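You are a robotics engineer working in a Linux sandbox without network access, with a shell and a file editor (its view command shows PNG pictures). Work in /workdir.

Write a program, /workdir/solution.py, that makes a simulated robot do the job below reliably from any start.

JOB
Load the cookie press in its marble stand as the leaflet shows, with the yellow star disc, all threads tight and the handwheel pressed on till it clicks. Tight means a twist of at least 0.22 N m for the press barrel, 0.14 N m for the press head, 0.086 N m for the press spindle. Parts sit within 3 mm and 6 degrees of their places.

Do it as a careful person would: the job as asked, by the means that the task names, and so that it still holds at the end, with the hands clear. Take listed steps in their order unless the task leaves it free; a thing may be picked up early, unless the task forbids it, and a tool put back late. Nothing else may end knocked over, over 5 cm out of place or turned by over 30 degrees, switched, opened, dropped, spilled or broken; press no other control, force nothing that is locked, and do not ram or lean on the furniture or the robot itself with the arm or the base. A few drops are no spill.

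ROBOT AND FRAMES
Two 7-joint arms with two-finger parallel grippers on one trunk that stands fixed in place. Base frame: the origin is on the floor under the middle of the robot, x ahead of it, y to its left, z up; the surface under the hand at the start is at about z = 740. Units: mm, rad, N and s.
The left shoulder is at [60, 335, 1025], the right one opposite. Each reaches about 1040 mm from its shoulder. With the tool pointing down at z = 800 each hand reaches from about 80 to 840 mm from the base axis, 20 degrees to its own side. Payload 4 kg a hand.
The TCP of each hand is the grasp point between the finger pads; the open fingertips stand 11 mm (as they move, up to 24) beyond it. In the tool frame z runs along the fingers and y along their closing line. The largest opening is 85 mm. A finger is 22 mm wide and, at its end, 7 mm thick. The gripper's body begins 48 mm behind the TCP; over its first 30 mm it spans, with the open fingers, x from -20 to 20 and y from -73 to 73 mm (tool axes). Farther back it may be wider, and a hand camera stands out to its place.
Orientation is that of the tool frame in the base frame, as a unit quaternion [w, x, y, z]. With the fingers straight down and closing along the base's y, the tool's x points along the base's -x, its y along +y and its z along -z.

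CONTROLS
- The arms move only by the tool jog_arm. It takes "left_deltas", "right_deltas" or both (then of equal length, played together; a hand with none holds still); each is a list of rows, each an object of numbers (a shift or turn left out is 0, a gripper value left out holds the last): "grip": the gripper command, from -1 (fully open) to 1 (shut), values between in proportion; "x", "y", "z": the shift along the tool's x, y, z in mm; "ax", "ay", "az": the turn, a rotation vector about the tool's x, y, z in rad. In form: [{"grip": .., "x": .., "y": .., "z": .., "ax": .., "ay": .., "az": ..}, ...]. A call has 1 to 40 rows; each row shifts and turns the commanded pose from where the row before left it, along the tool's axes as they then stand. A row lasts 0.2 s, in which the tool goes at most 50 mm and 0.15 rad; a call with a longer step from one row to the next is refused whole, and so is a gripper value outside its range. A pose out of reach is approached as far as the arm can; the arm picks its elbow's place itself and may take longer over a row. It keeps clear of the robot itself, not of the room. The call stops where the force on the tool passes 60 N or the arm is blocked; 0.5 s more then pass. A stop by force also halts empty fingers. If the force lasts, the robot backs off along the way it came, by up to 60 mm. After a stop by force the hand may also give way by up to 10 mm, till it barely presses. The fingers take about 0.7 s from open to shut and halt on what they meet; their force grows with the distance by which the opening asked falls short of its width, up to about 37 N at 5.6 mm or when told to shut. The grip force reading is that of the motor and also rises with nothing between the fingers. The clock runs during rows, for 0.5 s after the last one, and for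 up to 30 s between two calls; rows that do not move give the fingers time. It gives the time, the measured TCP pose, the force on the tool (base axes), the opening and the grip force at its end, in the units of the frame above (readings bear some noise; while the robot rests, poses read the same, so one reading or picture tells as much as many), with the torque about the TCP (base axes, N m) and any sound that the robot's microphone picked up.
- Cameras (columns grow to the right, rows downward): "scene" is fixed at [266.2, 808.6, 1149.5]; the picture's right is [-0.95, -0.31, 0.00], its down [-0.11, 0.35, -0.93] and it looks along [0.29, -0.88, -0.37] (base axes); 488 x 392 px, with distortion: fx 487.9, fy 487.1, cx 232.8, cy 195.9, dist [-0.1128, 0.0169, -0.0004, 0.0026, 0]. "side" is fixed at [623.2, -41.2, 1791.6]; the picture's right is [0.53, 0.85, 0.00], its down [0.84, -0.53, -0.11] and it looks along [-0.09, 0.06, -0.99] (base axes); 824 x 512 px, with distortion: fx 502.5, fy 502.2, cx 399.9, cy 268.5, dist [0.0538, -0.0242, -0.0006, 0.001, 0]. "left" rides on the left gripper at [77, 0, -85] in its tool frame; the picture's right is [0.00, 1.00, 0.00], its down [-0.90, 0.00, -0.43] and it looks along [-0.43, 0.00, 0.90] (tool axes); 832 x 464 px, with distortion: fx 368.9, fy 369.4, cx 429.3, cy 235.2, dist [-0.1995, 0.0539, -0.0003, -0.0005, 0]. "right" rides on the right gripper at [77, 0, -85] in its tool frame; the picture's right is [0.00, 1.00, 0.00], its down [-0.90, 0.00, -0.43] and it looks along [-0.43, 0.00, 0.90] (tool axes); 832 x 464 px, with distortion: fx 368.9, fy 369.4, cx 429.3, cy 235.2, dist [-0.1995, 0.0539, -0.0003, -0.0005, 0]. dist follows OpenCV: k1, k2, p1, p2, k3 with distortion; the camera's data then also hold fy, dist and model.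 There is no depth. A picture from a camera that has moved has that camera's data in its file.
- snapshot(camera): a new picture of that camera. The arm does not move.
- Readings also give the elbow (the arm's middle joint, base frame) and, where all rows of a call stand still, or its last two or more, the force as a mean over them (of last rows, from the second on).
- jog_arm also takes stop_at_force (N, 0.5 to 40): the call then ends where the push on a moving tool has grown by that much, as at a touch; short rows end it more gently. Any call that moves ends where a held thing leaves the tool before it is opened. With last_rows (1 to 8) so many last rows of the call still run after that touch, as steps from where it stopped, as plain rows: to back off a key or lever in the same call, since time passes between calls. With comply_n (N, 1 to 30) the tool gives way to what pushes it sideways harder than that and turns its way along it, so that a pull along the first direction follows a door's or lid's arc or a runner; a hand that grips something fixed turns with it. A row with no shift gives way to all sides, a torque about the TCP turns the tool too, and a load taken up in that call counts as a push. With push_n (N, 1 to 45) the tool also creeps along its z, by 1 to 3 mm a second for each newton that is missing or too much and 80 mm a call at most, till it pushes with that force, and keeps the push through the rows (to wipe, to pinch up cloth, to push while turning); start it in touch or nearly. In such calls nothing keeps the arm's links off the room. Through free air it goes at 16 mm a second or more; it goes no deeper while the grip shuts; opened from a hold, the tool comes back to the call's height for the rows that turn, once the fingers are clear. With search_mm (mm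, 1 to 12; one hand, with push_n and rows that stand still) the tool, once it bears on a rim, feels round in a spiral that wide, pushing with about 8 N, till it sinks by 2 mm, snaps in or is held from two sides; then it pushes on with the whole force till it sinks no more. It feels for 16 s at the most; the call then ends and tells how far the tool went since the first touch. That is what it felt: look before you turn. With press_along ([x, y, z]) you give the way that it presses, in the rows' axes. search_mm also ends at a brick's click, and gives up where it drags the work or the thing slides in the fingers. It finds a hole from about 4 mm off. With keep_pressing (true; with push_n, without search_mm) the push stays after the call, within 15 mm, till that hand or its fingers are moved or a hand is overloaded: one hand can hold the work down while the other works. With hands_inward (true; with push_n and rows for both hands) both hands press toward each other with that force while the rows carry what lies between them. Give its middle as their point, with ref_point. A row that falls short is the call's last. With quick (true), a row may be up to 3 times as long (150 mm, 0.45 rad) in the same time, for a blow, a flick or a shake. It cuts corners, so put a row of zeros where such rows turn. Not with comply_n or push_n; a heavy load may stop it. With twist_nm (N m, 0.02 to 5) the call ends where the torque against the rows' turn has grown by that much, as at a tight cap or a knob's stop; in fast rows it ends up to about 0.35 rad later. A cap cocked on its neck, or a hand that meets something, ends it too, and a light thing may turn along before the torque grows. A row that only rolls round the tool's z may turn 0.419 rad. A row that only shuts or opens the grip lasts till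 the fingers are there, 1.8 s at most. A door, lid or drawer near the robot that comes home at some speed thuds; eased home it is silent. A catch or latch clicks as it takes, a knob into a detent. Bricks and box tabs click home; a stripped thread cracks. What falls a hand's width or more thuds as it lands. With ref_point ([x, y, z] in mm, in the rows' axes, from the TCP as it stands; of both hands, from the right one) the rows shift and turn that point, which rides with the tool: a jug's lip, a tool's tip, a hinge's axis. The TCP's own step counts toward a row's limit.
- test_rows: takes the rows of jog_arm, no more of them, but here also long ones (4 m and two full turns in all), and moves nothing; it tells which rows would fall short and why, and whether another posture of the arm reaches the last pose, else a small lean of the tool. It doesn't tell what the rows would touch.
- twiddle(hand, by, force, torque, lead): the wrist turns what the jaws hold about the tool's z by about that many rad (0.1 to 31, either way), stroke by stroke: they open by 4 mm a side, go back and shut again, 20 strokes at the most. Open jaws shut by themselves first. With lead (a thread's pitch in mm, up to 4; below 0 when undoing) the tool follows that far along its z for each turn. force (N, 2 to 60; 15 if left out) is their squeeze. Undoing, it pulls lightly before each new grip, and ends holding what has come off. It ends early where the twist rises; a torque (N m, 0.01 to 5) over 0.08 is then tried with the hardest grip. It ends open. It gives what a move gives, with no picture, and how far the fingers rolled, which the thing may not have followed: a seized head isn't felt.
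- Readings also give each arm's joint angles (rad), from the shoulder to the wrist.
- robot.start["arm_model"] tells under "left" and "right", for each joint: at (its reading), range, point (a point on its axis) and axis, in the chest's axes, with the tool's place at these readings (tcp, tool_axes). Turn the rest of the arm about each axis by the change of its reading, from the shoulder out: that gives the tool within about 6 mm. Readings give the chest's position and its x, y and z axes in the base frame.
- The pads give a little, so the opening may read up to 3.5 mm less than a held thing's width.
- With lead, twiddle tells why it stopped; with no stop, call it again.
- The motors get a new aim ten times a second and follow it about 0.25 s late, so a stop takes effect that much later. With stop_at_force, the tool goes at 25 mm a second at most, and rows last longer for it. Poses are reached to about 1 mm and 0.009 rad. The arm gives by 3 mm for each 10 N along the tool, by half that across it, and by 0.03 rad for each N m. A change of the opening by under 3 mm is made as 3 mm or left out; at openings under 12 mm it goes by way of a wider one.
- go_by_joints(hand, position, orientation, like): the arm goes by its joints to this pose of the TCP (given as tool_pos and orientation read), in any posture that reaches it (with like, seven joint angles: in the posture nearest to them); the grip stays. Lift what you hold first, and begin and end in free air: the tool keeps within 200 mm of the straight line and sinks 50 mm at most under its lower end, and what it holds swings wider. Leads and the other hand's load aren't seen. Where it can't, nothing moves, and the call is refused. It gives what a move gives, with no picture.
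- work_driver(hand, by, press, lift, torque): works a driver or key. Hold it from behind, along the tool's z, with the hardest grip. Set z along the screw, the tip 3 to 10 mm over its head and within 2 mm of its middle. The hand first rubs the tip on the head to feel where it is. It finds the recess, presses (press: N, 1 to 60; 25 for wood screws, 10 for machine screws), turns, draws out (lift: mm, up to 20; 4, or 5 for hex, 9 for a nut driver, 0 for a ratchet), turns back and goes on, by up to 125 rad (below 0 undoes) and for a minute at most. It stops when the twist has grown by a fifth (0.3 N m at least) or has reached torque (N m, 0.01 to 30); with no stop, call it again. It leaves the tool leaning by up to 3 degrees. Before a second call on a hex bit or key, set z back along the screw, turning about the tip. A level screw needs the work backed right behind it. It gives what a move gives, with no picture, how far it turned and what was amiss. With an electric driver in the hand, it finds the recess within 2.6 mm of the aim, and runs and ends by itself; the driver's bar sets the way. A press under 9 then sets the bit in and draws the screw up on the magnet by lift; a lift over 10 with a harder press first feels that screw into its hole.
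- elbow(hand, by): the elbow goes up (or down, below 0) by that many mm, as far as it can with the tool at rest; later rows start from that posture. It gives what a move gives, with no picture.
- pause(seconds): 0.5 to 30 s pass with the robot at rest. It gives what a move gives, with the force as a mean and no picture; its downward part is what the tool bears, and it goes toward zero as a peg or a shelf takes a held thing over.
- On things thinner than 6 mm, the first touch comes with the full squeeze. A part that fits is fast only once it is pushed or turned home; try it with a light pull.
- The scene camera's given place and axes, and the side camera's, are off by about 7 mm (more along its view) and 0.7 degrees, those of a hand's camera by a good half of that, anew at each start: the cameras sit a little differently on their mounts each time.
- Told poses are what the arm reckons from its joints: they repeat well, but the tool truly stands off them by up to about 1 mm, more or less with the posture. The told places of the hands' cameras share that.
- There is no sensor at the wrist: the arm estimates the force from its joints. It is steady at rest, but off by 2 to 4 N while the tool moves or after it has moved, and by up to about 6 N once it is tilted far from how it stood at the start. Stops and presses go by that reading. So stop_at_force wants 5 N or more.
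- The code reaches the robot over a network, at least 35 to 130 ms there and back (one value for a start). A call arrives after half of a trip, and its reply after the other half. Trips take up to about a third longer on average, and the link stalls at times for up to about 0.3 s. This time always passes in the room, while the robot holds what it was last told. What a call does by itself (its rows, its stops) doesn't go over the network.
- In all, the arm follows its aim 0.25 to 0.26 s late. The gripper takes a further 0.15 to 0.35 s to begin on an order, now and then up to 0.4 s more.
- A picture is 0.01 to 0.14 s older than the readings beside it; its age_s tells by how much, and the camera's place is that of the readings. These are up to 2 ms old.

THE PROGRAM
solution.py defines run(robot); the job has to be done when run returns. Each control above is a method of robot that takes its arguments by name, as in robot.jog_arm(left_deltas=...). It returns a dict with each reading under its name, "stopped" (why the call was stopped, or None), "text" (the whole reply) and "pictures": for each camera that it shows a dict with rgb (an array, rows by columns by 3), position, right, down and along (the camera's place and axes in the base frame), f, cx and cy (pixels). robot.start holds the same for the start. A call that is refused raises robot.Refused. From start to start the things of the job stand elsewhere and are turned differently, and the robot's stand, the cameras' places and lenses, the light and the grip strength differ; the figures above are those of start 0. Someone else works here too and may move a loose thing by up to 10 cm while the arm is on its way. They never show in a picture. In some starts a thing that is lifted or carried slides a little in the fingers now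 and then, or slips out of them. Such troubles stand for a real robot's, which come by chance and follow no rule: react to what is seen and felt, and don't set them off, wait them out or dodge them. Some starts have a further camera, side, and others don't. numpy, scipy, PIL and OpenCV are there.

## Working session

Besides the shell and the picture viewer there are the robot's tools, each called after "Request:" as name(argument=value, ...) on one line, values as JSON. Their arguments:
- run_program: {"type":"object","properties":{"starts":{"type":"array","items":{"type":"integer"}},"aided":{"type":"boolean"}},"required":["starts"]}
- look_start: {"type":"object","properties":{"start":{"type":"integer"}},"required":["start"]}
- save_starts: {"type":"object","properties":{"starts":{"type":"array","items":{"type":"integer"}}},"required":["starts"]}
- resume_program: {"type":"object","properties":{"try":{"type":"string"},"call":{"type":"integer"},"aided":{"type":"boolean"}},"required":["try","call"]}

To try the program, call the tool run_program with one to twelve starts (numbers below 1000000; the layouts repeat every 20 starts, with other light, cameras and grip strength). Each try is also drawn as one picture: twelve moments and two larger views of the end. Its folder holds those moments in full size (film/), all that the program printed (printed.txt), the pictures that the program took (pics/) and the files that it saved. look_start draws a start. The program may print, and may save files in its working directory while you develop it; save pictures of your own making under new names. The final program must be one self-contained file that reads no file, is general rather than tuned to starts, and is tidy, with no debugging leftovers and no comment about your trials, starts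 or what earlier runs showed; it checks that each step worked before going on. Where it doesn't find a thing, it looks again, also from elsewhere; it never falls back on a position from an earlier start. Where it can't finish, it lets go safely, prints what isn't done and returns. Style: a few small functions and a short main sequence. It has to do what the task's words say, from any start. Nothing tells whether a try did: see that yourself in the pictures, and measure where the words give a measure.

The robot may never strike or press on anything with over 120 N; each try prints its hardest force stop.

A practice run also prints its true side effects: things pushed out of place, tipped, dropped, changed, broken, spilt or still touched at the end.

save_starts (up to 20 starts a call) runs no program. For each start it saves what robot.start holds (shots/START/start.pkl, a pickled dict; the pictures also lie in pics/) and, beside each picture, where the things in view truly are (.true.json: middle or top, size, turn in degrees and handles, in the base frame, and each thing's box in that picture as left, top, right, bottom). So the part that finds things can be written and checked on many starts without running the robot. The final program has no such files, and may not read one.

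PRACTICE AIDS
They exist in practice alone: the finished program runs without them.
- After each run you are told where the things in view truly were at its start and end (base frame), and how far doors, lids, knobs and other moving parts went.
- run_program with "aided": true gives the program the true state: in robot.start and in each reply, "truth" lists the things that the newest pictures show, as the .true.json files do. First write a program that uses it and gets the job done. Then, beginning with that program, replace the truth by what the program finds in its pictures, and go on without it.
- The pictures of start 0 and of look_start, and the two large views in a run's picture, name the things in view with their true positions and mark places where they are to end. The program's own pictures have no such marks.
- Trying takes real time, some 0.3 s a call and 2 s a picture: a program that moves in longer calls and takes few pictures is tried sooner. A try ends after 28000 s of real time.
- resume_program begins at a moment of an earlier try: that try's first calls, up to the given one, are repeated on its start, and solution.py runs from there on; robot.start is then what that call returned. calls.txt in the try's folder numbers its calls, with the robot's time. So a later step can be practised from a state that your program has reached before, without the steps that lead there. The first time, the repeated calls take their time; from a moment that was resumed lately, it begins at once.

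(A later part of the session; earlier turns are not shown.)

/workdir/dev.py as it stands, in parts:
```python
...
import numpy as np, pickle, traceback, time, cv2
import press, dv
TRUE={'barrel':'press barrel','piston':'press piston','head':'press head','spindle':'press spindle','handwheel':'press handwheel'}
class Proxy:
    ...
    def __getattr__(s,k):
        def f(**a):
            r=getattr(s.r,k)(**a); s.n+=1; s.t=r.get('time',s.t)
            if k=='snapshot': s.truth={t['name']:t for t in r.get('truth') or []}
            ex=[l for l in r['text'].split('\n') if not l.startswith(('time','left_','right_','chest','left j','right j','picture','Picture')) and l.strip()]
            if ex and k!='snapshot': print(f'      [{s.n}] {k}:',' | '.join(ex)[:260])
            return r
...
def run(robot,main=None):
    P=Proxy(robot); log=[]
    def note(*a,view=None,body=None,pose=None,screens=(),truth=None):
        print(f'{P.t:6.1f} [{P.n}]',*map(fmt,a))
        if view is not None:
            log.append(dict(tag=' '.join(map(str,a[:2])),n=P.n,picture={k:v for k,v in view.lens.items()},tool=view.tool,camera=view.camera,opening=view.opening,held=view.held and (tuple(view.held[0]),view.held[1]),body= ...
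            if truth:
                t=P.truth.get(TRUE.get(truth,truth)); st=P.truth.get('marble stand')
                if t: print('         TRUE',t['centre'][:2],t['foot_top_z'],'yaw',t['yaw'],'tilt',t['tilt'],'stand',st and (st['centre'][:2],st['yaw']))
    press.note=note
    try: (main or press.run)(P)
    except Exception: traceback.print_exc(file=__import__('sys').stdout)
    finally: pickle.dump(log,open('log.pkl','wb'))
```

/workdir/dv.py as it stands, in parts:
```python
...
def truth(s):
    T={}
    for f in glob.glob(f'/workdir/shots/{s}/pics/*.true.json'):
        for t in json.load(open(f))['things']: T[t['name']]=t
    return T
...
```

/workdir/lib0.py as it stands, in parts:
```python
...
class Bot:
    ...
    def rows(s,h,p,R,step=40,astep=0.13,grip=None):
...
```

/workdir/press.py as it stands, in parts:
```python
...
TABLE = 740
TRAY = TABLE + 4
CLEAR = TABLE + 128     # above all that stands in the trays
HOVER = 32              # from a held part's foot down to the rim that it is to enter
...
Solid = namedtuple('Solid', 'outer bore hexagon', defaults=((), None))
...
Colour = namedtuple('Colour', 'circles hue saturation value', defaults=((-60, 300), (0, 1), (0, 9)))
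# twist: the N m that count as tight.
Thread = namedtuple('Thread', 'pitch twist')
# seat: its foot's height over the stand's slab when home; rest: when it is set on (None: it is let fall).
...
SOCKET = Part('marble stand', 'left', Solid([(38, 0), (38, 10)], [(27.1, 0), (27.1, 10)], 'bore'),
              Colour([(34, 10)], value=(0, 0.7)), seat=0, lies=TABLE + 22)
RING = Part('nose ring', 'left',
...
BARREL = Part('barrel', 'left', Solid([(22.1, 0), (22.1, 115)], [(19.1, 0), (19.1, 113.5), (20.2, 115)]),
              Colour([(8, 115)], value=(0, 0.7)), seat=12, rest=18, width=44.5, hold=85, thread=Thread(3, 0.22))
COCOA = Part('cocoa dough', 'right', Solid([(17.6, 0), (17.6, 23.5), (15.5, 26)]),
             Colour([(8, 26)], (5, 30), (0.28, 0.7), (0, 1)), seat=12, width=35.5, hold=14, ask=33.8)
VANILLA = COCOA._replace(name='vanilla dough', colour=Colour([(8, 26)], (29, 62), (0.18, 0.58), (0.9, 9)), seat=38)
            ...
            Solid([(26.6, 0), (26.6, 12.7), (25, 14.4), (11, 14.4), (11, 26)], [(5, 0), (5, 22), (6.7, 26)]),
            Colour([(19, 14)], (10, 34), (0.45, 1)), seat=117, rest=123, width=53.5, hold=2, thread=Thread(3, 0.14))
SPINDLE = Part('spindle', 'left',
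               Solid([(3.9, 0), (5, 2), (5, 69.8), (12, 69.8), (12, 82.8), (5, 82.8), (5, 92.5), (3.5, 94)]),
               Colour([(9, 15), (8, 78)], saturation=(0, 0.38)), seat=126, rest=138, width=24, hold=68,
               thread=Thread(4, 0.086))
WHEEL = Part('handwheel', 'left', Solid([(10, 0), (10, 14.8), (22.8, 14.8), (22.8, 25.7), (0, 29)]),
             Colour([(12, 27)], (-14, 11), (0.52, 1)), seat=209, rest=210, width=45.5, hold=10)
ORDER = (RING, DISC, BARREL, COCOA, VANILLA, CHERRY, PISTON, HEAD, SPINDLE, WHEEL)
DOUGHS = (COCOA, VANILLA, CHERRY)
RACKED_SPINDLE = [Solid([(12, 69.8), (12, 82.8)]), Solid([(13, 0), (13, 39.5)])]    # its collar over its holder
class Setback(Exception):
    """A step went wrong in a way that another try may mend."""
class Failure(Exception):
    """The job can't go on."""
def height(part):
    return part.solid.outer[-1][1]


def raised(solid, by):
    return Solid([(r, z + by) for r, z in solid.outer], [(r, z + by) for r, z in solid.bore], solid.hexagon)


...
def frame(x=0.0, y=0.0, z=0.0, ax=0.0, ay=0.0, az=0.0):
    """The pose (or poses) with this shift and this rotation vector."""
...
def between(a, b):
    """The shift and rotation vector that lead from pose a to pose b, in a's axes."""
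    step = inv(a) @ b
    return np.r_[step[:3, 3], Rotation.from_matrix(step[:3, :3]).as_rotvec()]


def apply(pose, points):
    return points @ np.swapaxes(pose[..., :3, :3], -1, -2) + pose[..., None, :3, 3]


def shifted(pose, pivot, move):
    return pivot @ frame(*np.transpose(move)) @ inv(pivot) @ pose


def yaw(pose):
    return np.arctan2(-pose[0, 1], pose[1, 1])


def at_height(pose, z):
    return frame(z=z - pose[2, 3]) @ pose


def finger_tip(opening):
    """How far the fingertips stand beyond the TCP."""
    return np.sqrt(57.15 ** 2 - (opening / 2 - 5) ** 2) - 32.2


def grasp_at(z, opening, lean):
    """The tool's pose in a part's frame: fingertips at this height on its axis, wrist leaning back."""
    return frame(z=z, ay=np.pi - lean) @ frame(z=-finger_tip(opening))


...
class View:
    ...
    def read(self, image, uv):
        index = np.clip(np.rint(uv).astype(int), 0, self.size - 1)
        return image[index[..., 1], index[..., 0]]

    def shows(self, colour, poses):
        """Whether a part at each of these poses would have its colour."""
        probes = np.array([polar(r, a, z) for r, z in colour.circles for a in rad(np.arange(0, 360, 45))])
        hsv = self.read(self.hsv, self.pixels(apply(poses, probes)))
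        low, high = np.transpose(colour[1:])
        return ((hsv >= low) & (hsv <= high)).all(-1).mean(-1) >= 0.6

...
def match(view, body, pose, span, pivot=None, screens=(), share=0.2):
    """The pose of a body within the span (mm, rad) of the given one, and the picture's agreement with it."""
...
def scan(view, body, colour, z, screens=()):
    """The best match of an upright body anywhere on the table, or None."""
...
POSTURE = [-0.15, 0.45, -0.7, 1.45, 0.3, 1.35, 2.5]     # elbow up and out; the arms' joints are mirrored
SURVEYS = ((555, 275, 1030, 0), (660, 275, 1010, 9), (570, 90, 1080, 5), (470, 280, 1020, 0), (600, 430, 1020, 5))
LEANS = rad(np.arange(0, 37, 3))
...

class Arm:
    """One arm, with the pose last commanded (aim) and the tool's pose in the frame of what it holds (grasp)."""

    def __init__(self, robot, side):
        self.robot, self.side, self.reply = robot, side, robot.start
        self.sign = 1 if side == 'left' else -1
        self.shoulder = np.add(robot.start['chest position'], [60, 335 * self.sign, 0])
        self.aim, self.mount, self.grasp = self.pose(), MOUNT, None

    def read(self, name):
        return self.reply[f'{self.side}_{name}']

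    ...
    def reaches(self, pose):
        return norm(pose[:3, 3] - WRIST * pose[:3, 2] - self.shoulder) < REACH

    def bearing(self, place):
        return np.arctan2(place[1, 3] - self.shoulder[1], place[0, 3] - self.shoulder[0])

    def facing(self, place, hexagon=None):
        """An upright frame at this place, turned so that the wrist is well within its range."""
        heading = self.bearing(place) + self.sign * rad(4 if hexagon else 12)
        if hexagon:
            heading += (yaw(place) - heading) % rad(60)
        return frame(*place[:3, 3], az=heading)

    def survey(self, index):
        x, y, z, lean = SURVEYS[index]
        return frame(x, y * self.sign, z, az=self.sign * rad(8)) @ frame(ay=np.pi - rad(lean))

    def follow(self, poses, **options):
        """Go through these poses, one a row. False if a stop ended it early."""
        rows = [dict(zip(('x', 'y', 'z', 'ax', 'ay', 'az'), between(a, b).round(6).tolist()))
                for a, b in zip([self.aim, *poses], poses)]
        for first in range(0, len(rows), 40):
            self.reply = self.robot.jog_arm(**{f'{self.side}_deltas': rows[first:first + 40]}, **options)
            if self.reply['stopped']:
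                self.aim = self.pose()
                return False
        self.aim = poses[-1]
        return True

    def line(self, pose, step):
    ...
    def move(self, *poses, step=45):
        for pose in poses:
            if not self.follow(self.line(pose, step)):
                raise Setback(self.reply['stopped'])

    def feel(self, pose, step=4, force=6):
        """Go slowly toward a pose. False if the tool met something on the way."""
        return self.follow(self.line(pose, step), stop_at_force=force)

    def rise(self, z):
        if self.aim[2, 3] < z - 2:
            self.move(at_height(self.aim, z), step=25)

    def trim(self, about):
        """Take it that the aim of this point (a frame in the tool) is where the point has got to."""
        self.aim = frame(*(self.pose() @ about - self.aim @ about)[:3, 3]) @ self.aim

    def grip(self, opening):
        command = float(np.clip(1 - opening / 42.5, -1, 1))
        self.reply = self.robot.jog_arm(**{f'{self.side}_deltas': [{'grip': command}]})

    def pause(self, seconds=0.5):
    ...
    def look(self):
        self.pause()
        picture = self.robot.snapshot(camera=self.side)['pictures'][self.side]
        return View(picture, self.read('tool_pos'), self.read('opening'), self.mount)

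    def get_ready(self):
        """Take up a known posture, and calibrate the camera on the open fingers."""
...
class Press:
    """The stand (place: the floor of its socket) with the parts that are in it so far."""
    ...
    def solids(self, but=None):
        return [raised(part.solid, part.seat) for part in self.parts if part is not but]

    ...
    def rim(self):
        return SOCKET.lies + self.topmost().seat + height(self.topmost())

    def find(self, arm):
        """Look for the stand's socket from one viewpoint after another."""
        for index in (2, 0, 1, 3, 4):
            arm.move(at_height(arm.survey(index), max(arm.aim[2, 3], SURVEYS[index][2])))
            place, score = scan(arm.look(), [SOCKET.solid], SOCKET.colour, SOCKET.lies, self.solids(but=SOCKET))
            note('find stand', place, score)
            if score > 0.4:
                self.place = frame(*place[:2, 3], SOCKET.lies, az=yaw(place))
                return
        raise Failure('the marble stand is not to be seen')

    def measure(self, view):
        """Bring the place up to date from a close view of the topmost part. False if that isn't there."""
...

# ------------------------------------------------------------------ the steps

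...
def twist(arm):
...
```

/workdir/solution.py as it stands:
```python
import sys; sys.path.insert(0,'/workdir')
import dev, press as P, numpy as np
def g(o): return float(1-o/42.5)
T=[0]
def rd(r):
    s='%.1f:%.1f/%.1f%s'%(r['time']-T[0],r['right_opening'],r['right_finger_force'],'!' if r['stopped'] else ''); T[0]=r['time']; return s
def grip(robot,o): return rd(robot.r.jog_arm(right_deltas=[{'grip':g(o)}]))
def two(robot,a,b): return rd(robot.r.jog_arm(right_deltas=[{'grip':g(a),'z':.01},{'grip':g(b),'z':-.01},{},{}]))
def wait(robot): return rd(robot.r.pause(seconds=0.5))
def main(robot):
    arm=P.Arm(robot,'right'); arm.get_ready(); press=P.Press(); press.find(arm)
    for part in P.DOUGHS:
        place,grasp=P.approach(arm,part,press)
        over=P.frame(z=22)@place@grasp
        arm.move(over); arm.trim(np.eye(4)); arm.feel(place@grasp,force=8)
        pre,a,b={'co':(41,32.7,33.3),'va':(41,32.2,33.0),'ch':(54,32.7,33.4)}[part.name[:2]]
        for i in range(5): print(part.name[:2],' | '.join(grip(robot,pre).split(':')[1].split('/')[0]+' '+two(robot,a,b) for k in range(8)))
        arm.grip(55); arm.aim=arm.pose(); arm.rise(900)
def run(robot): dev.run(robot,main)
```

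View /workdir/tmp/prof.png

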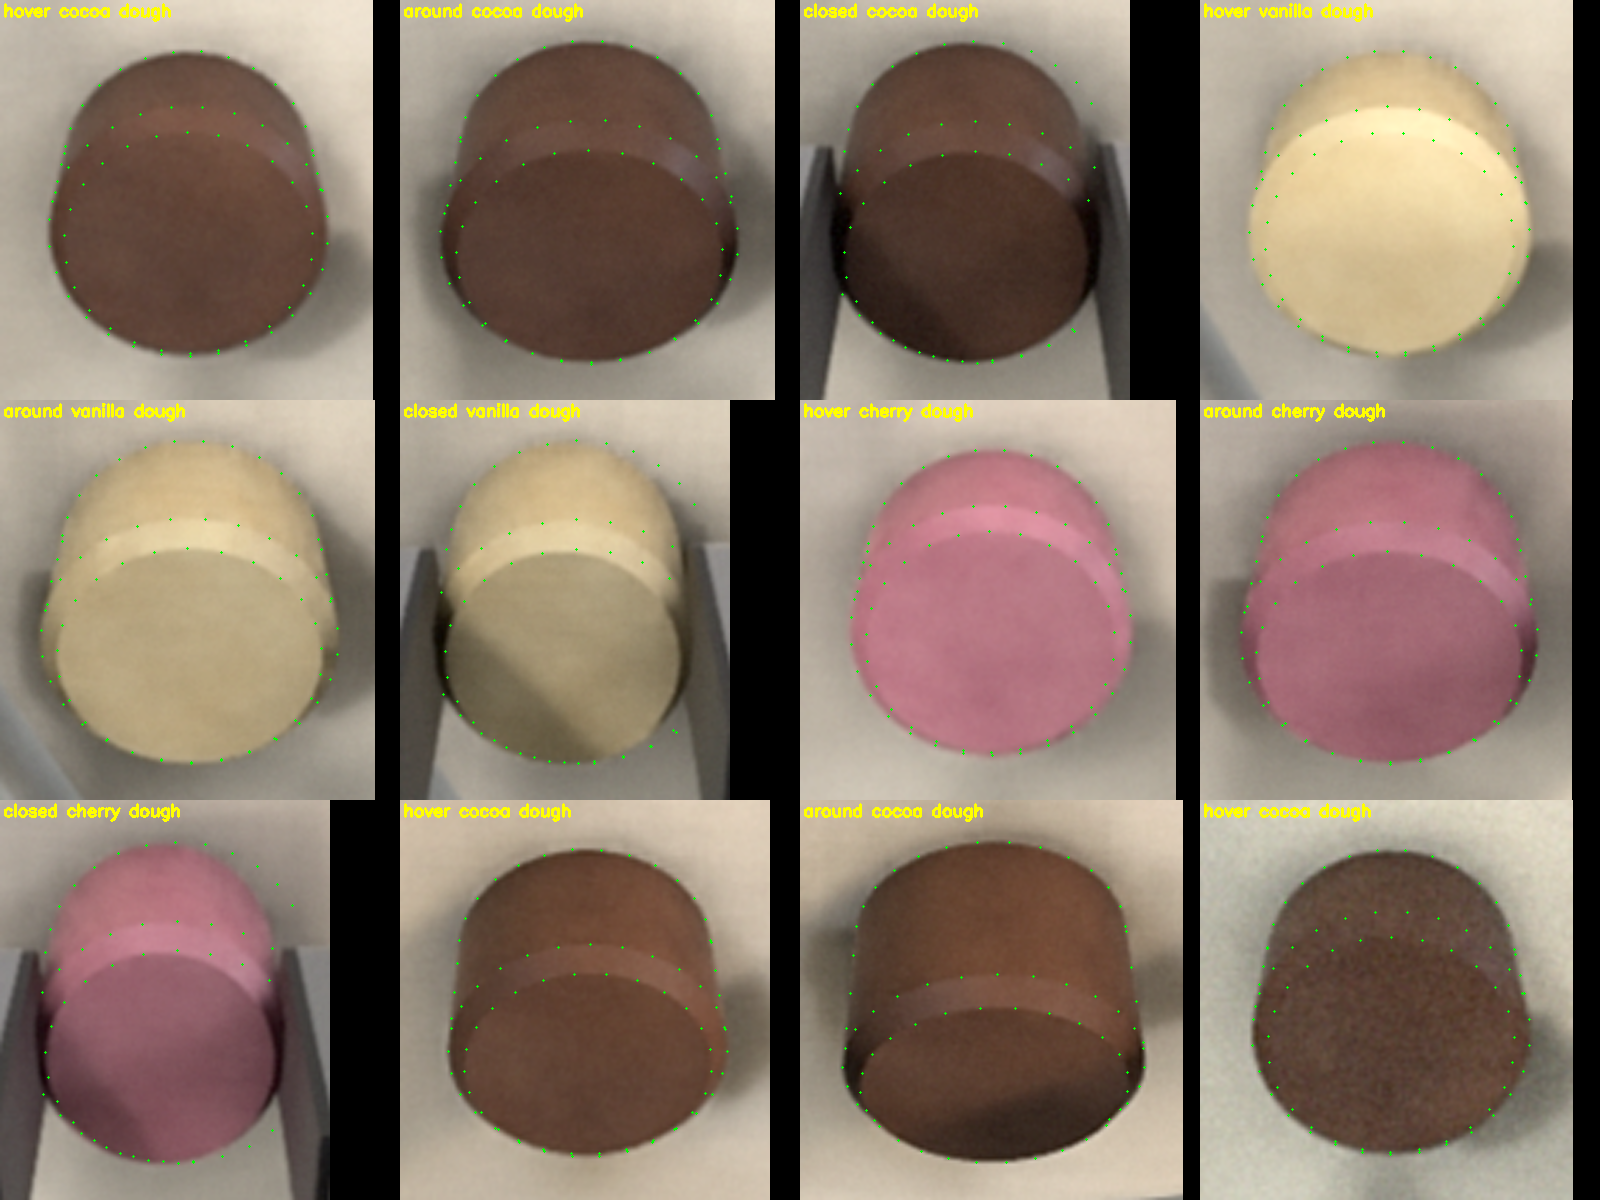

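```bash
cd /workdir && cp press.py press_v1.py && python3 - <<'E'
s=open('press.py').read()
s=s.replace("""Solid([(17.6, 0), (17.6, 23.5), (15.5, 26)]),
             Colour([(8, 26)], (5, 30), (0.28, 0.7), (0, 1)), seat=12, width=35.5, hold=14, ask=33.8)""","""Solid([(15.6, 0), (17.75, 2.3), (17.75, 23.3), (15.5, 26)]),
             Colour([(8, 26)], (5, 30), (0.28, 0.7), (0, 1)), seat=12, width=35, hold=14, ask=32.2)""")
s=s.replace("""CLEAR = TABLE + 128 ""","""SLAB = TABLE + 22
CLEAR = TABLE + 128 """)
s=s.replace("lies=TABLE + 22)","lies=SLAB)").replace("SOCKET.lies","SLAB")
s=s.replace("""    def grip(self, opening):
        command = float(np.clip(1 - opening / 42.5, -1, 1))
        self.reply = self.robot.jog_arm(**{f'{self.side}_deltas': [{'grip': command}]})
""","""    def jog(self, rows, **options):
        \"\"\"Play these rows. False if a stop ended them early.\"\"\"
        self.reply = self.robot.jog_arm(**{f'{self.side}_deltas': rows}, **options)
        if self.reply['stopped']:
            self.aim = self.pose()
        return not self.reply['stopped']

    def grip(self, opening):
        self.jog([jaws(opening)])

    def pinch(self, opening):
        \"\"\"Close on a soft thing. Asking for a little more at once keeps the jaws from tightening on it.\"\"\"
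        for ask in opening - np.array([0, 0, 1, 2, 3]):
            self.grip(ask + 9)
            self.jog([{**jaws(ask), 'z': 0.01}, {**jaws(ask + 0.8), 'z': -0.01}, {}, {}])
            note('pinch', ask, self.read('opening'), self.read('finger_force'))
            if self.read('finger_force') > 0.8 and self.read('opening') < ask + 1.5:
                return
""")
s=s.replace("""        for first in range(0, len(rows), 40):
            self.reply = self.robot.jog_arm(**{f'{self.side}_deltas': rows[first:first + 40]}, **options)
            if self.reply['stopped']:
                self.aim = self.pose()
                return False
        self.aim = poses[-1]
        return True
""","""        self.aim = poses[-1]
        return all(self.jog(rows[first:first + 40], **options) for first in range(0, len(rows), 40))
""")
s=s.replace("""class Arm:
""","""def jaws(opening):
    return {'grip': float(np.clip(1 - opening / 42.5, -1, 1))}


class Arm:
""")
s=s.replace("""    def facing(self, place, hexagon=None):
        \"\"\"An upright frame at this place, turned so that the wrist is well within its range.\"\"\"
        heading = self.bearing(place) + self.sign * rad(4 if hexagon else 12)""","""    def facing(self, place, hexagon=None, aside=0.0):
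        \"\"\"An upright frame at this place, turned so that the wrist is well within its range.\"\"\"
        heading = self.bearing(place) + self.sign * (aside + rad(4 if hexagon else 12))""")
s=s.replace("(470, 280, 1020, 0), (600, 430, 1020, 5))","(470, 280, 1020, 0), (600, 430, 1020, 5),\n           (470, 400, 1040, 0))\nPARKED = 5")
i=s.index("# ------------------------------------------------------------------ the steps")
s=s[:i]+'''# ------------------------------------------------------------------ fetching

def least_lean(arm, places, z, opening):
    """The most upright grasp with which the arm reaches all these places."""
    for lean in LEANS:
        grasp = grasp_at(max(z, min(z, 2) + 10 * np.sin(lean) * (z > 0)), opening, lean)
        if all(arm.reaches(place @ grasp) for place in places):
            return grasp
    raise Setback('it is out of reach')


def plan_grasp(arm, part, place, press):
    crossing = max(CLEAR, press.rim() + HOVER)
    places = [at_height(place, crossing), at_height(press.landing(arm, part), crossing)]
    return least_lean(arm, places, part.hold if place[2, 3] > TRAY + 5 else max(part.hold, 0.6), part.width)


def look_closely(arm, part, place, span):
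    """The place of a part that stands near the given one, or None."""
    view, turn = arm.look(), 0.1 * bool(part.solid.hexagon)
    body = RACKED_SPINDLE if part is SPINDLE else [part.solid]
    seen, score = match(view, body, place, (*span, 0, 0, turn))
    level = min((TABLE, TRAY, SLAB, part.lies), key=lambda z: abs(z - seen[2, 3]) - 1.5 * (z == part.lies))
    free = seen
    seen, score = match(view, body, at_height(seen, level), (3, 3, 0.01, 0, 0, turn / 3))
    note('hover' if span[2] > 1 else 'around', part.name, between(place, seen), 'free z', free[2, 3] - level, view.shows(part.colour, seen), score, view=view, body=body, pose=seen)
    return seen if score > 0.33 and view.shows(part.colour, seen) else None


def approach(arm, part, press, aside):
    """Find a part and bring the open hand over it. Gives its place."""
    body = RACKED_SPINDLE if part is SPINDLE else [part.solid]
    for index in 2 * list(range(len(SURVEYS))):
        arm.rise(max(CLEAR, press.rim()) + 40)
        arm.move(arm.survey(index))
        view = arm.look()
        place, score = scan(view, body, part.colour, part.lies)
        note('scan', part.name, index, place, score, view=view if score < 0.36 else None)
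        if score < 0.33 or norm((place - press.place)[:2, 3]) < 45:
            continue
        place = arm.facing(at_height(place, part.lies), part.solid.hexagon, aside)
        hover = frame(z=height(part) - part.hold + 30) @ place @ plan_grasp(arm, part, place, press)
        arm.grip(part.width + 18)
        arm.move(at_height(hover, max(hover[2, 3], CLEAR + 25)))
        if arm.feel(hover, step=5, force=8):
            place = look_closely(arm, part, place, (12, 12, 8))
            if place is not None:
                return place
    raise Failure(f'the {part.name} is not to be seen')


def pick(arm, part, press, aside):
    place = approach(arm, part, press, aside)
    grasp = plan_grasp(arm, part, place, press)
    arm.move(frame(z=height(part) - part.hold + 15) @ place @ grasp)
    arm.trim(np.eye(4))
    if not arm.feel(place @ grasp, step=5, force=8):
        raise Setback('the fingers met something')
    place = look_closely(arm, part, place, (3, 3, 0.01))
    if place is None:
        raise Setback('it is no longer between the fingers')
    if part in DOUGHS:
        arm.pinch(part.ask)
    else:
        if part.ask:
            arm.grip(part.width + 4)
        arm.grip(part.ask)
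    note('gripped', part.name, arm.read('opening'), arm.read('finger_force'), between(grasp, inv(place) @ arm.pose()))
    if not -6 < arm.read('opening') - part.width < 2:
        raise Setback('the fingers missed it')
    arm.grasp = inv(place) @ arm.pose()
    arm.grasp[1, 3] = 0
    arm.move(frame(z=42 if part is SPINDLE else 15) @ arm.aim, step=8)
    arm.rise(max(CLEAR, press.rim() + HOVER) + arm.grasp[2, 3])


def measure_held(arm, part):
    """Look how the part sits in the fingers, and give the picture. Pinched dough is too narrow to tell its distance."""
    view = arm.look()
    expected, pivot = view.tool @ inv(arm.grasp), view.tool @ frame(z=finger_tip(part.width) - 6)
    pivot = frame(*(pivot - expected)[:3, 3]) @ expected
    across = (0.03, 0.03) if part in DOUGHS else (3, 1)
    span = (*across, 9, 0.005, 0.08, 0.03 * bool(part.solid.hexagon))
    pose, score = match(view, [part.solid], expected, span, pivot)
    note('held', part.name, between(expected, pose), score, view=view, body=[part.solid], pose=pose, truth=part.name)
    if score < 0.25:
        arm.grasp = None
        raise Setback('it is not in the fingers')
    arm.grasp, view.held = inv(pose) @ view.tool, (part.solid, pose)
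    return view


# ------------------------------------------------------------------ fitting

FIRST_TURN = rad(25)


def carry(arm, part, press):
    """Bring the held part just over the press, upright and in line with it. Gives its pose there."""
    def over(gap):
        return frame(z=gap) @ press.landing(arm, part)

    arm.move(at_height(over(0), max(CLEAR, press.rim() + HOVER)) @ arm.grasp, over(HOVER) @ arm.grasp, step=35)
    if not press.measure(measure_held(arm, part)):
        press.place = None
        raise Setback('the press is not where it was')
    arm.move(over(5) @ arm.grasp, step=8)
    view = measure_held(arm, part)
    note('landing', between(arm.aim @ inv(arm.grasp), arm.pose() @ inv(arm.grasp)))
    keep = press.place
    press.measure(view)
    press.place = keep
    arm.trim(inv(arm.grasp))
    return over(2)


def set_on(arm, part, press):
    """Lower the held part till it rests on the press, or till the fingers are just over the rim."""
    over = carry(arm, part, press)
    if part.rest is None:
        tips = apply(arm.grasp, np.array([[x, 0, finger_tip(part.width)] for x in (-9, 9)]))
        goal = expected = press.rim() + 0.7 - tips[:, 2].min()
    else:
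        expected = SLAB + part.rest
        goal = expected - 5
    arm.move(over @ arm.grasp, step=2)
    arm.feel(at_height(over, goal) @ arm.grasp, step=1.5)
    foot = arm.pose() @ inv(arm.grasp)
    note('set on', part.name, between(at_height(over, expected), foot), arm.read('wrist_force'), bool(arm.reply['stopped']))
    if foot[2, 3] > expected + 2.2:
        raise Setback('it did not go in')


def let_go(arm, part):
    arm.grip(part.width + 9)
    arm.grasp = None


def swing(arm, press, angle, drop=0.0, step=0.14, **options):
    """Turn the tool about the press's axis. False if a stop ended it early."""
    count = int(abs(angle) / step) + 1
    return arm.follow([shifted(arm.aim, press.place, (0, 0, -drop * t, 0, 0, angle * t))
                       for t in np.arange(1, count + 1) / count], **options)


def widest_stroke(arm, part, press):
    """The tool's pose at the end of a stroke on the seated part, and the angle that the arm can sweep up to it."""
    end = frame(*press.place[:2, 3], SLAB + part.seat, az=arm.bearing(press.place) + rad(5))
    strokes = []
    for lean in LEANS[:-2]:
        grasp = grasp_at(part.hold - 3, part.width, lean)
        top = frame(z=part.rest - part.seat) @ end
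        reached = itertools.takewhile(lambda a: arm.reaches(top @ frame(az=a) @ grasp), rad(np.arange(0, 271, 5)))
        strokes.append((max(reached, default=0), -lean, end @ grasp))
    sweep, _, tool = max(strokes, key=lambda stroke: stroke[:2])
    return tool, sweep


def screw_home(arm, part, press, gap):
    """Turn a part down by the gap with a light grip, which slips at the end. True if it then bears a firm twist."""
    per_rad = part.thread.pitch / (2 * np.pi)
    tool, sweep = widest_stroke(arm, part, press)
    note('stroke', np.degrees(sweep), tool[2, 2])
    arm.move(frame(z=gap) @ tool, step=5)
    arm.trim(np.eye(4))
    arm.move(frame(z=gap) @ tool, step=5)
    left = gap / per_rad + rad(150)
    while left > 0:
        angle = min(sweep, max(left, rad(30)))
        drop = min(gap, angle * per_rad)
        swing(arm, press, angle)
        arm.grip(part.width - 3)
        swing(arm, press, -angle, drop)
        note('turned', np.degrees(left), arm.read('opening'), arm.read('finger_force'), arm.read('wrist_force'), arm.read('moment')[2], arm.read('joint angles')[6], arm.reply['stopped'])
        arm.grip(part.width + 9)
        left, gap = left - angle, gap - drop
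    swing(arm, press, rad(25))
    arm.grip(0)
    before, m0 = arm.pose(), arm.read('moment')[2]
    tight = not swing(arm, press, -rad(25), step=0.02, twist_nm=part.thread.proof)
    note('proof', part.name, tight, np.degrees(yaw(arm.pose()) - yaw(before)), m0, arm.read('moment')[2], arm.read('finger_force'), arm.read('wrist_force'))
    arm.grip(part.width + 9)
    return tight


def press_home(arm, part, press):
    """Push the held part straight down till it clicks. The arm gives most along the tool, so aim off for that."""
    axes, start = arm.aim[:3, :3], arm.aim
    way = axes @ np.diag([0.5, 0.5, 1]) @ axes.T @ [0, 0, -1]
    clicked = False
    for _ in range(25):
        arm.move(frame(*2 * way / norm(way)) @ arm.aim, step=1)
        note('press', arm.pose()[:3, 3], arm.read('wrist_force'), arm.reply['text'].split('heard')[1:])
        clicked = 'snap' in arm.reply['text'] or 'click' in arm.reply['text']
        if clicked or arm.read('wrist_force')[2] > 52:
            break
    arm.move(at_height(start, arm.pose()[2, 3]), step=3)
    note('eased', arm.pose()[:3, 3], arm.read('wrist_force'))
    return clicked


def inspect(arm, part, press):
    """Back off and look at the part in the press. Gives how far it stands over its seat, or None if it isn't there."""
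    top = max(press.rim(), SLAB + part.seat + height(part))
    over = arm.facing(at_height(press.place, top))
    arm.move(frame(z=top + 12 - (arm.aim @ frame(z=finger_tip(part.width)))[2, 3]) @ arm.aim, step=10)
    arm.move(over @ least_lean(arm, [over], 40, part.width))
    view = arm.look()
    if part in DOUGHS:
        stuck = view.shows(part.colour, frame(z=-height(part)) @ over)
        note('inspect', part.name, stuck, 0.0, view=view, truth=part.name)
        return top - SLAB - part.seat if stuck else 0.0
    seat = frame(z=part.seat) @ press.place
    screens = [raised(solid, -part.seat) for solid in press.solids()]
    pose, score = match(view, [part.solid], seat, (3, 3, 6, 0.02, 0.02, 0.06 * bool(part.solid.hexagon)),
                        frame(z=height(part)) @ seat, screens)
    note('inspect', part.name, between(seat, pose), score, view=view, body=[part.solid], pose=pose, screens=screens, truth=part.name)
    return (pose - seat)[2, 3] if score > 0.25 else None


def bring(arm, part, press, helper):
    """Fetch a part and set it on the press, trying again after a setback."""
    for aside in rad([0, 0, 0, 45, 0, 90, 0, 45]):
        try:
            if press.place is None:
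                press.find(helper)
                helper.move(helper.survey(PARKED))
            if arm.grasp is None:
                pick(arm, part, press, aside)
            return set_on(arm, part, press)
        except Setback as setback:
            print(f'{part.name}: {setback}')
            if arm.grasp is None or 'left the tool' in str(setback):
                arm.grasp = None
                arm.grip(part.width + 18)
            arm.rise(arm.aim[2, 3] + 40)
    raise Failure(f'the {part.name} could not be set on')


def fit(arm, part, press, helper):
    bring(arm, part, press, helper)
    if part.thread:
        first = FIRST_TURN + rad(7)
        drop = first * part.thread.pitch / (2 * np.pi)
        swing(arm, press, -first, drop)
        let_go(arm, part)
        screw_home(arm, part, press, part.rest - part.seat - drop)
    else:
        if part is WHEEL:
            press_home(arm, part, press)
        let_go(arm, part)
    inspect(arm, part, press)
    press.parts.append(part)


def note(*args, **kwargs):
    pass


def run(robot):
    left, right = Arm(robot, 'left'), Arm(robot, 'right')
    press = Press()
    for arm in (right, left):
        arm.get_ready()
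    press.find(left)
    for part in ORDER:
        arm, helper = (left, right) if part.hand == 'left' else (right, left)
        helper.move(helper.survey(PARKED))
        fit(arm, part, press, helper)
    left.move(left.survey(PARKED))
'''
s=s.replace("""    def find(self, arm):""","""    def landing(self, arm, part):
        \"\"\"The pose in which this arm holds a part with its foot on the rim.\"\"\"
        place = arm.facing(at_height(self.place, self.rim()), part.solid.hexagon)
        return place @ frame(az=FIRST_TURN * bool(part.thread))

    def find(self, arm):""")
s=s.replace("""# twist: the N m that count as tight.
Thread = namedtuple('Thread', 'pitch twist')""","""# proof: the twist in N m that it must bear, well over what counts as tight.
Thread = namedtuple('Thread', 'pitch proof')""").replace("Thread(3, 0.22)","Thread(3, 0.42)").replace("Thread(3, 0.14)","Thread(3, 0.35)").replace("Thread(4, 0.086)","Thread(4, 0.25)")
open('press.py','w').write(s)
d=open('dev.py').read()
d=d.replace("import press, dv\n","import press, dv, builtins\nOUT=[None]\ndef print(*a,**k):\n    if OUT[0] is None: OUT[0]=open('notes.txt','a')\n    builtins.print(*a,file=OUT[0],flush=True)\n")
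d=d.replace("    press.note=note\n","    press.note=note\n    def loud(*a): print('!!!',f'{P.t:6.1f} [{P.n}]',*a); builtins.print(f'{P.t:6.1f} [{P.n}]',str(a[0])[:110])\n    press.print=loud\n")
d=d.replace("except Exception: traceback.print_exc(file=__import__('sys').stdout)","except Exception: print(traceback.format_exc()); builtins.print(traceback.format_exc()[-300:])")
d=d.replace("""            if truth:
                t=P.truth.get(TRUE.get(truth,truth)); st=P.truth.get('marble stand')
                if t: print('         TRUE',t['centre'][:2],t['foot_top_z'],'yaw',t['yaw'],'tilt',t['tilt'],'stand',st and (st['centre'][:2],st['yaw']))""","""            if truth:
                t=P.truth.get(TRUE.get(truth,truth)); st=P.truth.get('marble stand')
                if t: print('         TRUE',t['centre'][:2],t['foot_top_z'],'yaw',t['yaw'],'tilt',t['tilt'],'stand',st and (st['centre'][:2],st['yaw']),'est',None if pose is None else pose[:3,3].round(1))""")
d=d.replace("' | '.join(ex)[:260]","' | '.join(ex)[:130]")
open('dev.py','w').write(d)
open('solution.py','w').write("import sys; sys.path.insert(0,'/workdir')\nimport dev\ndef run(robot): dev.run(robot)\n")
E
python3 -c "import press,dev"
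```

```text
(no output)
```

Request:
run_program(starts=[7,4], aided=true)

```text
start 7: the program ran to its end; ended at 1005 s after 743 calls; force stops 0; side effects: press handle is still touched; picture: runs/016_start7/film.png
truly, at the start (base frame, mm): marble stand middle [742.0, -2.0, 756.0], turned -167.0 degrees; nose ring middle [584.0, 212.0, 756.0], turned -96.0 degrees; star disc middle [569.0, -290.0, 758.0], turned -86.0 degrees; cocoa dough middle [694.0, -282.0, 757.0], turned -86.0 degrees; vanilla dough middle [699.0, -362.0, 757.0], turned -86.0 degrees; cherry dough middle [689.0, -202.0, 757.0], turned -86.0 degrees; press piston middle [658.0, 204.0, 762.0], turned -96.0 degrees; press barrel middle [733.0, 196.0, 801.0], turned -96.0 degrees; press head middle [647.0, 281.0, 757.0], turned -96.0 degrees; press spindle middle [748.0, 330.0, 791.0], turned -96.0 degrees; press handwheel middle [595.0, 357.0, 758.0], turned -96.0 degrees; flower disc middle [564.0, -210.0, 758.0], turned -86.0 degrees; press tray middle [666.0, 274.0, 762.0], turned -96.0 degrees; diamond disc middle [575.0, -370.0, 758.0], turned -86.0 degrees; dough tray middle [644.0, -285.0, 748.0], turned -86.0 degrees
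truly, at the end (base frame, mm): marble stand middle [742.0, -2.0, 756.0], turned -167.0 degrees; nose ring middle [743.0, -3.0, 775.0], turned -107.0 degrees; star disc middle [742.0, -3.0, 773.0], turned -63.0 degrees; cocoa dough middle [742.0, -2.0, 788.0], turned -64.0 degrees; vanilla dough middle [744.0, -3.0, 814.0], turned -64.0 degrees; cherry dough middle [745.0, -4.0, 840.0], turned -23.0 degrees; press piston middle [747.0, -3.0, 871.0], turned 150.0 degrees; press barrel middle [745.0, -3.0, 833.0], turned -98.0 degrees; press head middle [748.0, -3.0, 894.0], turned -95.0 degrees; press spindle middle [750.0, -4.0, 936.0], turned -145.0 degrees; press handwheel middle [752.0, -4.0, 987.0], turned -122.0 degrees; leaflet middle [956.0, -95.0, 873.0], turned -91.0 degrees; diamond disc middle [575.0, -370.0, 758.0], turned -86.0 degrees; flower disc middle [564.0, -210.0, 758.0], turned -86.0 degrees; dough tray middle [644.0, -285.0, 748.0], turned -86.0 degrees; press tray middle [666.0, 274.0, 762.0], turned -96.0 degrees
 324.1 [242] vanilla dough: it is not in the fingers
 381.7 [287] cherry dough: it is no longer between the fingers
 399.0 [302] cherry dough: it is no longer between the fingers
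 417.7 [317] cherry dough: it is no longer between the fingers
 474.2 [363] piston: it is no longer between the fingers
 491.6 [378] piston: it is no longer between the fingers
 508.9 [393] piston: it is no longer between the fingers
 526.4 [408] piston: it is no longer between the fingers
 545.4 [423] piston: it is no longer between the fingers
me(*2 * way / norm(way)) @ arm.aim, step=1)
    ~~~~~~~~^^^^^^^^^^^^^^^^^^^^^^^^^^^^^^^^^^^^^^^^^^^^^^^
  File "/workdir/press.py", line 385, in move
    raise Setback(self.reply['stopped'])
press.Setback: stopped in row 2 (left hand): the arm was blocked; the commanded pose is now the measured one

start 4: the program ran to its end; ended at 420 s after 317 calls; force stops 0; side effects: none; picture: runs/016_start4/film.png
truly, at the start (base frame, mm): marble stand middle [507.0, -9.0, 756.0], turned 103.0 degrees; nose ring middle [506.0, 169.0, 756.0], turned -92.0 degrees; star disc middle [518.0, -305.0, 758.0], turned -80.0 degrees; cocoa dough middle [641.0, -283.0, 757.0], turned -80.0 degrees; vanilla dough middle [655.0, -362.0, 757.0], turned -80.0 degrees; cherry dough middle [627.0, -204.0, 757.0], turned -80.0 degrees; press piston middle [581.0, 167.0, 762.0], turned -92.0 degrees; press barrel middle [655.0, 164.0, 801.0], turned -92.0 degrees; press head middle [563.0, 242.0, 757.0], turned -92.0 degrees; press spindle middle [660.0, 299.0, 791.0], turned -92.0 degrees; press handwheel middle [506.0, 314.0, 758.0], turned -92.0 degrees; press tray middle [583.0, 236.0, 762.0], turned -92.0 degrees; flower disc middle [504.0, -226.0, 758.0], turned -80.0 degrees; dough tray middle [592.0, -292.0, 748.0], turned -80.0 degrees; diamond disc middle [532.0, -384.0, 758.0], turned -80.0 degrees
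truly, at the end (base frame, mm): marble stand middle [507.0, -9.0, 756.0], turned 103.0 degrees; nose ring middle [507.0, -9.0, 774.0], turned -79.0 degrees; star disc middle [507.0, -9.0, 772.0], turned -54.0 degrees; cocoa dough middle [507.0, -8.0, 787.0], turned -67.0 degrees; vanilla dough middle [506.0, -8.0, 813.0], turned -46.0 degrees; cherry dough middle [619.0, -209.0, 757.0], turned -87.0 degrees; press piston middle [581.0, 167.0, 762.0], turned -92.0 degrees; press barrel middle [507.0, -9.0, 831.0], turned -88.0 degrees; press head middle [563.0, 242.0, 757.0], turned -92.0 degrees; press spindle middle [660.0, 299.0, 791.0], turned -92.0 degrees; press handwheel middle [506.0, 314.0, 758.0], turned -92.0 degrees; dough tray middle [592.0, -292.0, 748.0], turned -80.0 degrees; flower disc middle [504.0, -226.0, 758.0], turned -80.0 degrees; diamond disc middle [532.0, -384.0, 758.0], turned -80.0 degrees; leaflet middle [861.0, -87.0, 873.0], turned -90.0 degrees; press tray middle [583.0, 236.0, 762.0], turned -92.0 degrees
 283.0 [203] cherry dough: it is no longer between the fingers
 301.5 [218] cherry dough: it is no longer between the fingers
 318.1 [233] cherry dough: it is no longer between the fingers
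 334.4 [248] cherry dough: it is no longer between the fingers
 352.4 [263] cherry dough: it is no longer between the fingers
 383.0 [286] cherry dough: it is not in the fingers
 399.1 [300] cherry dough: it is no longer between the fingers
 417.1 [315] cherry dough: it is no longer between the fingers
^^^^^^^^^^^^^^^^^^^^^^^^^
  File "/workdir/press.py", line 728, in fit
    bring(arm, part, press, helper)
    ~~~~~^^^^^^^^^^^^^^^^^^^^^^^^^^
  File "/workdir/press.py", line 724, in bring
    raise Failure(f'the {part.name} could not be set on')
press.Failure: the cherry dough could not be set on
```

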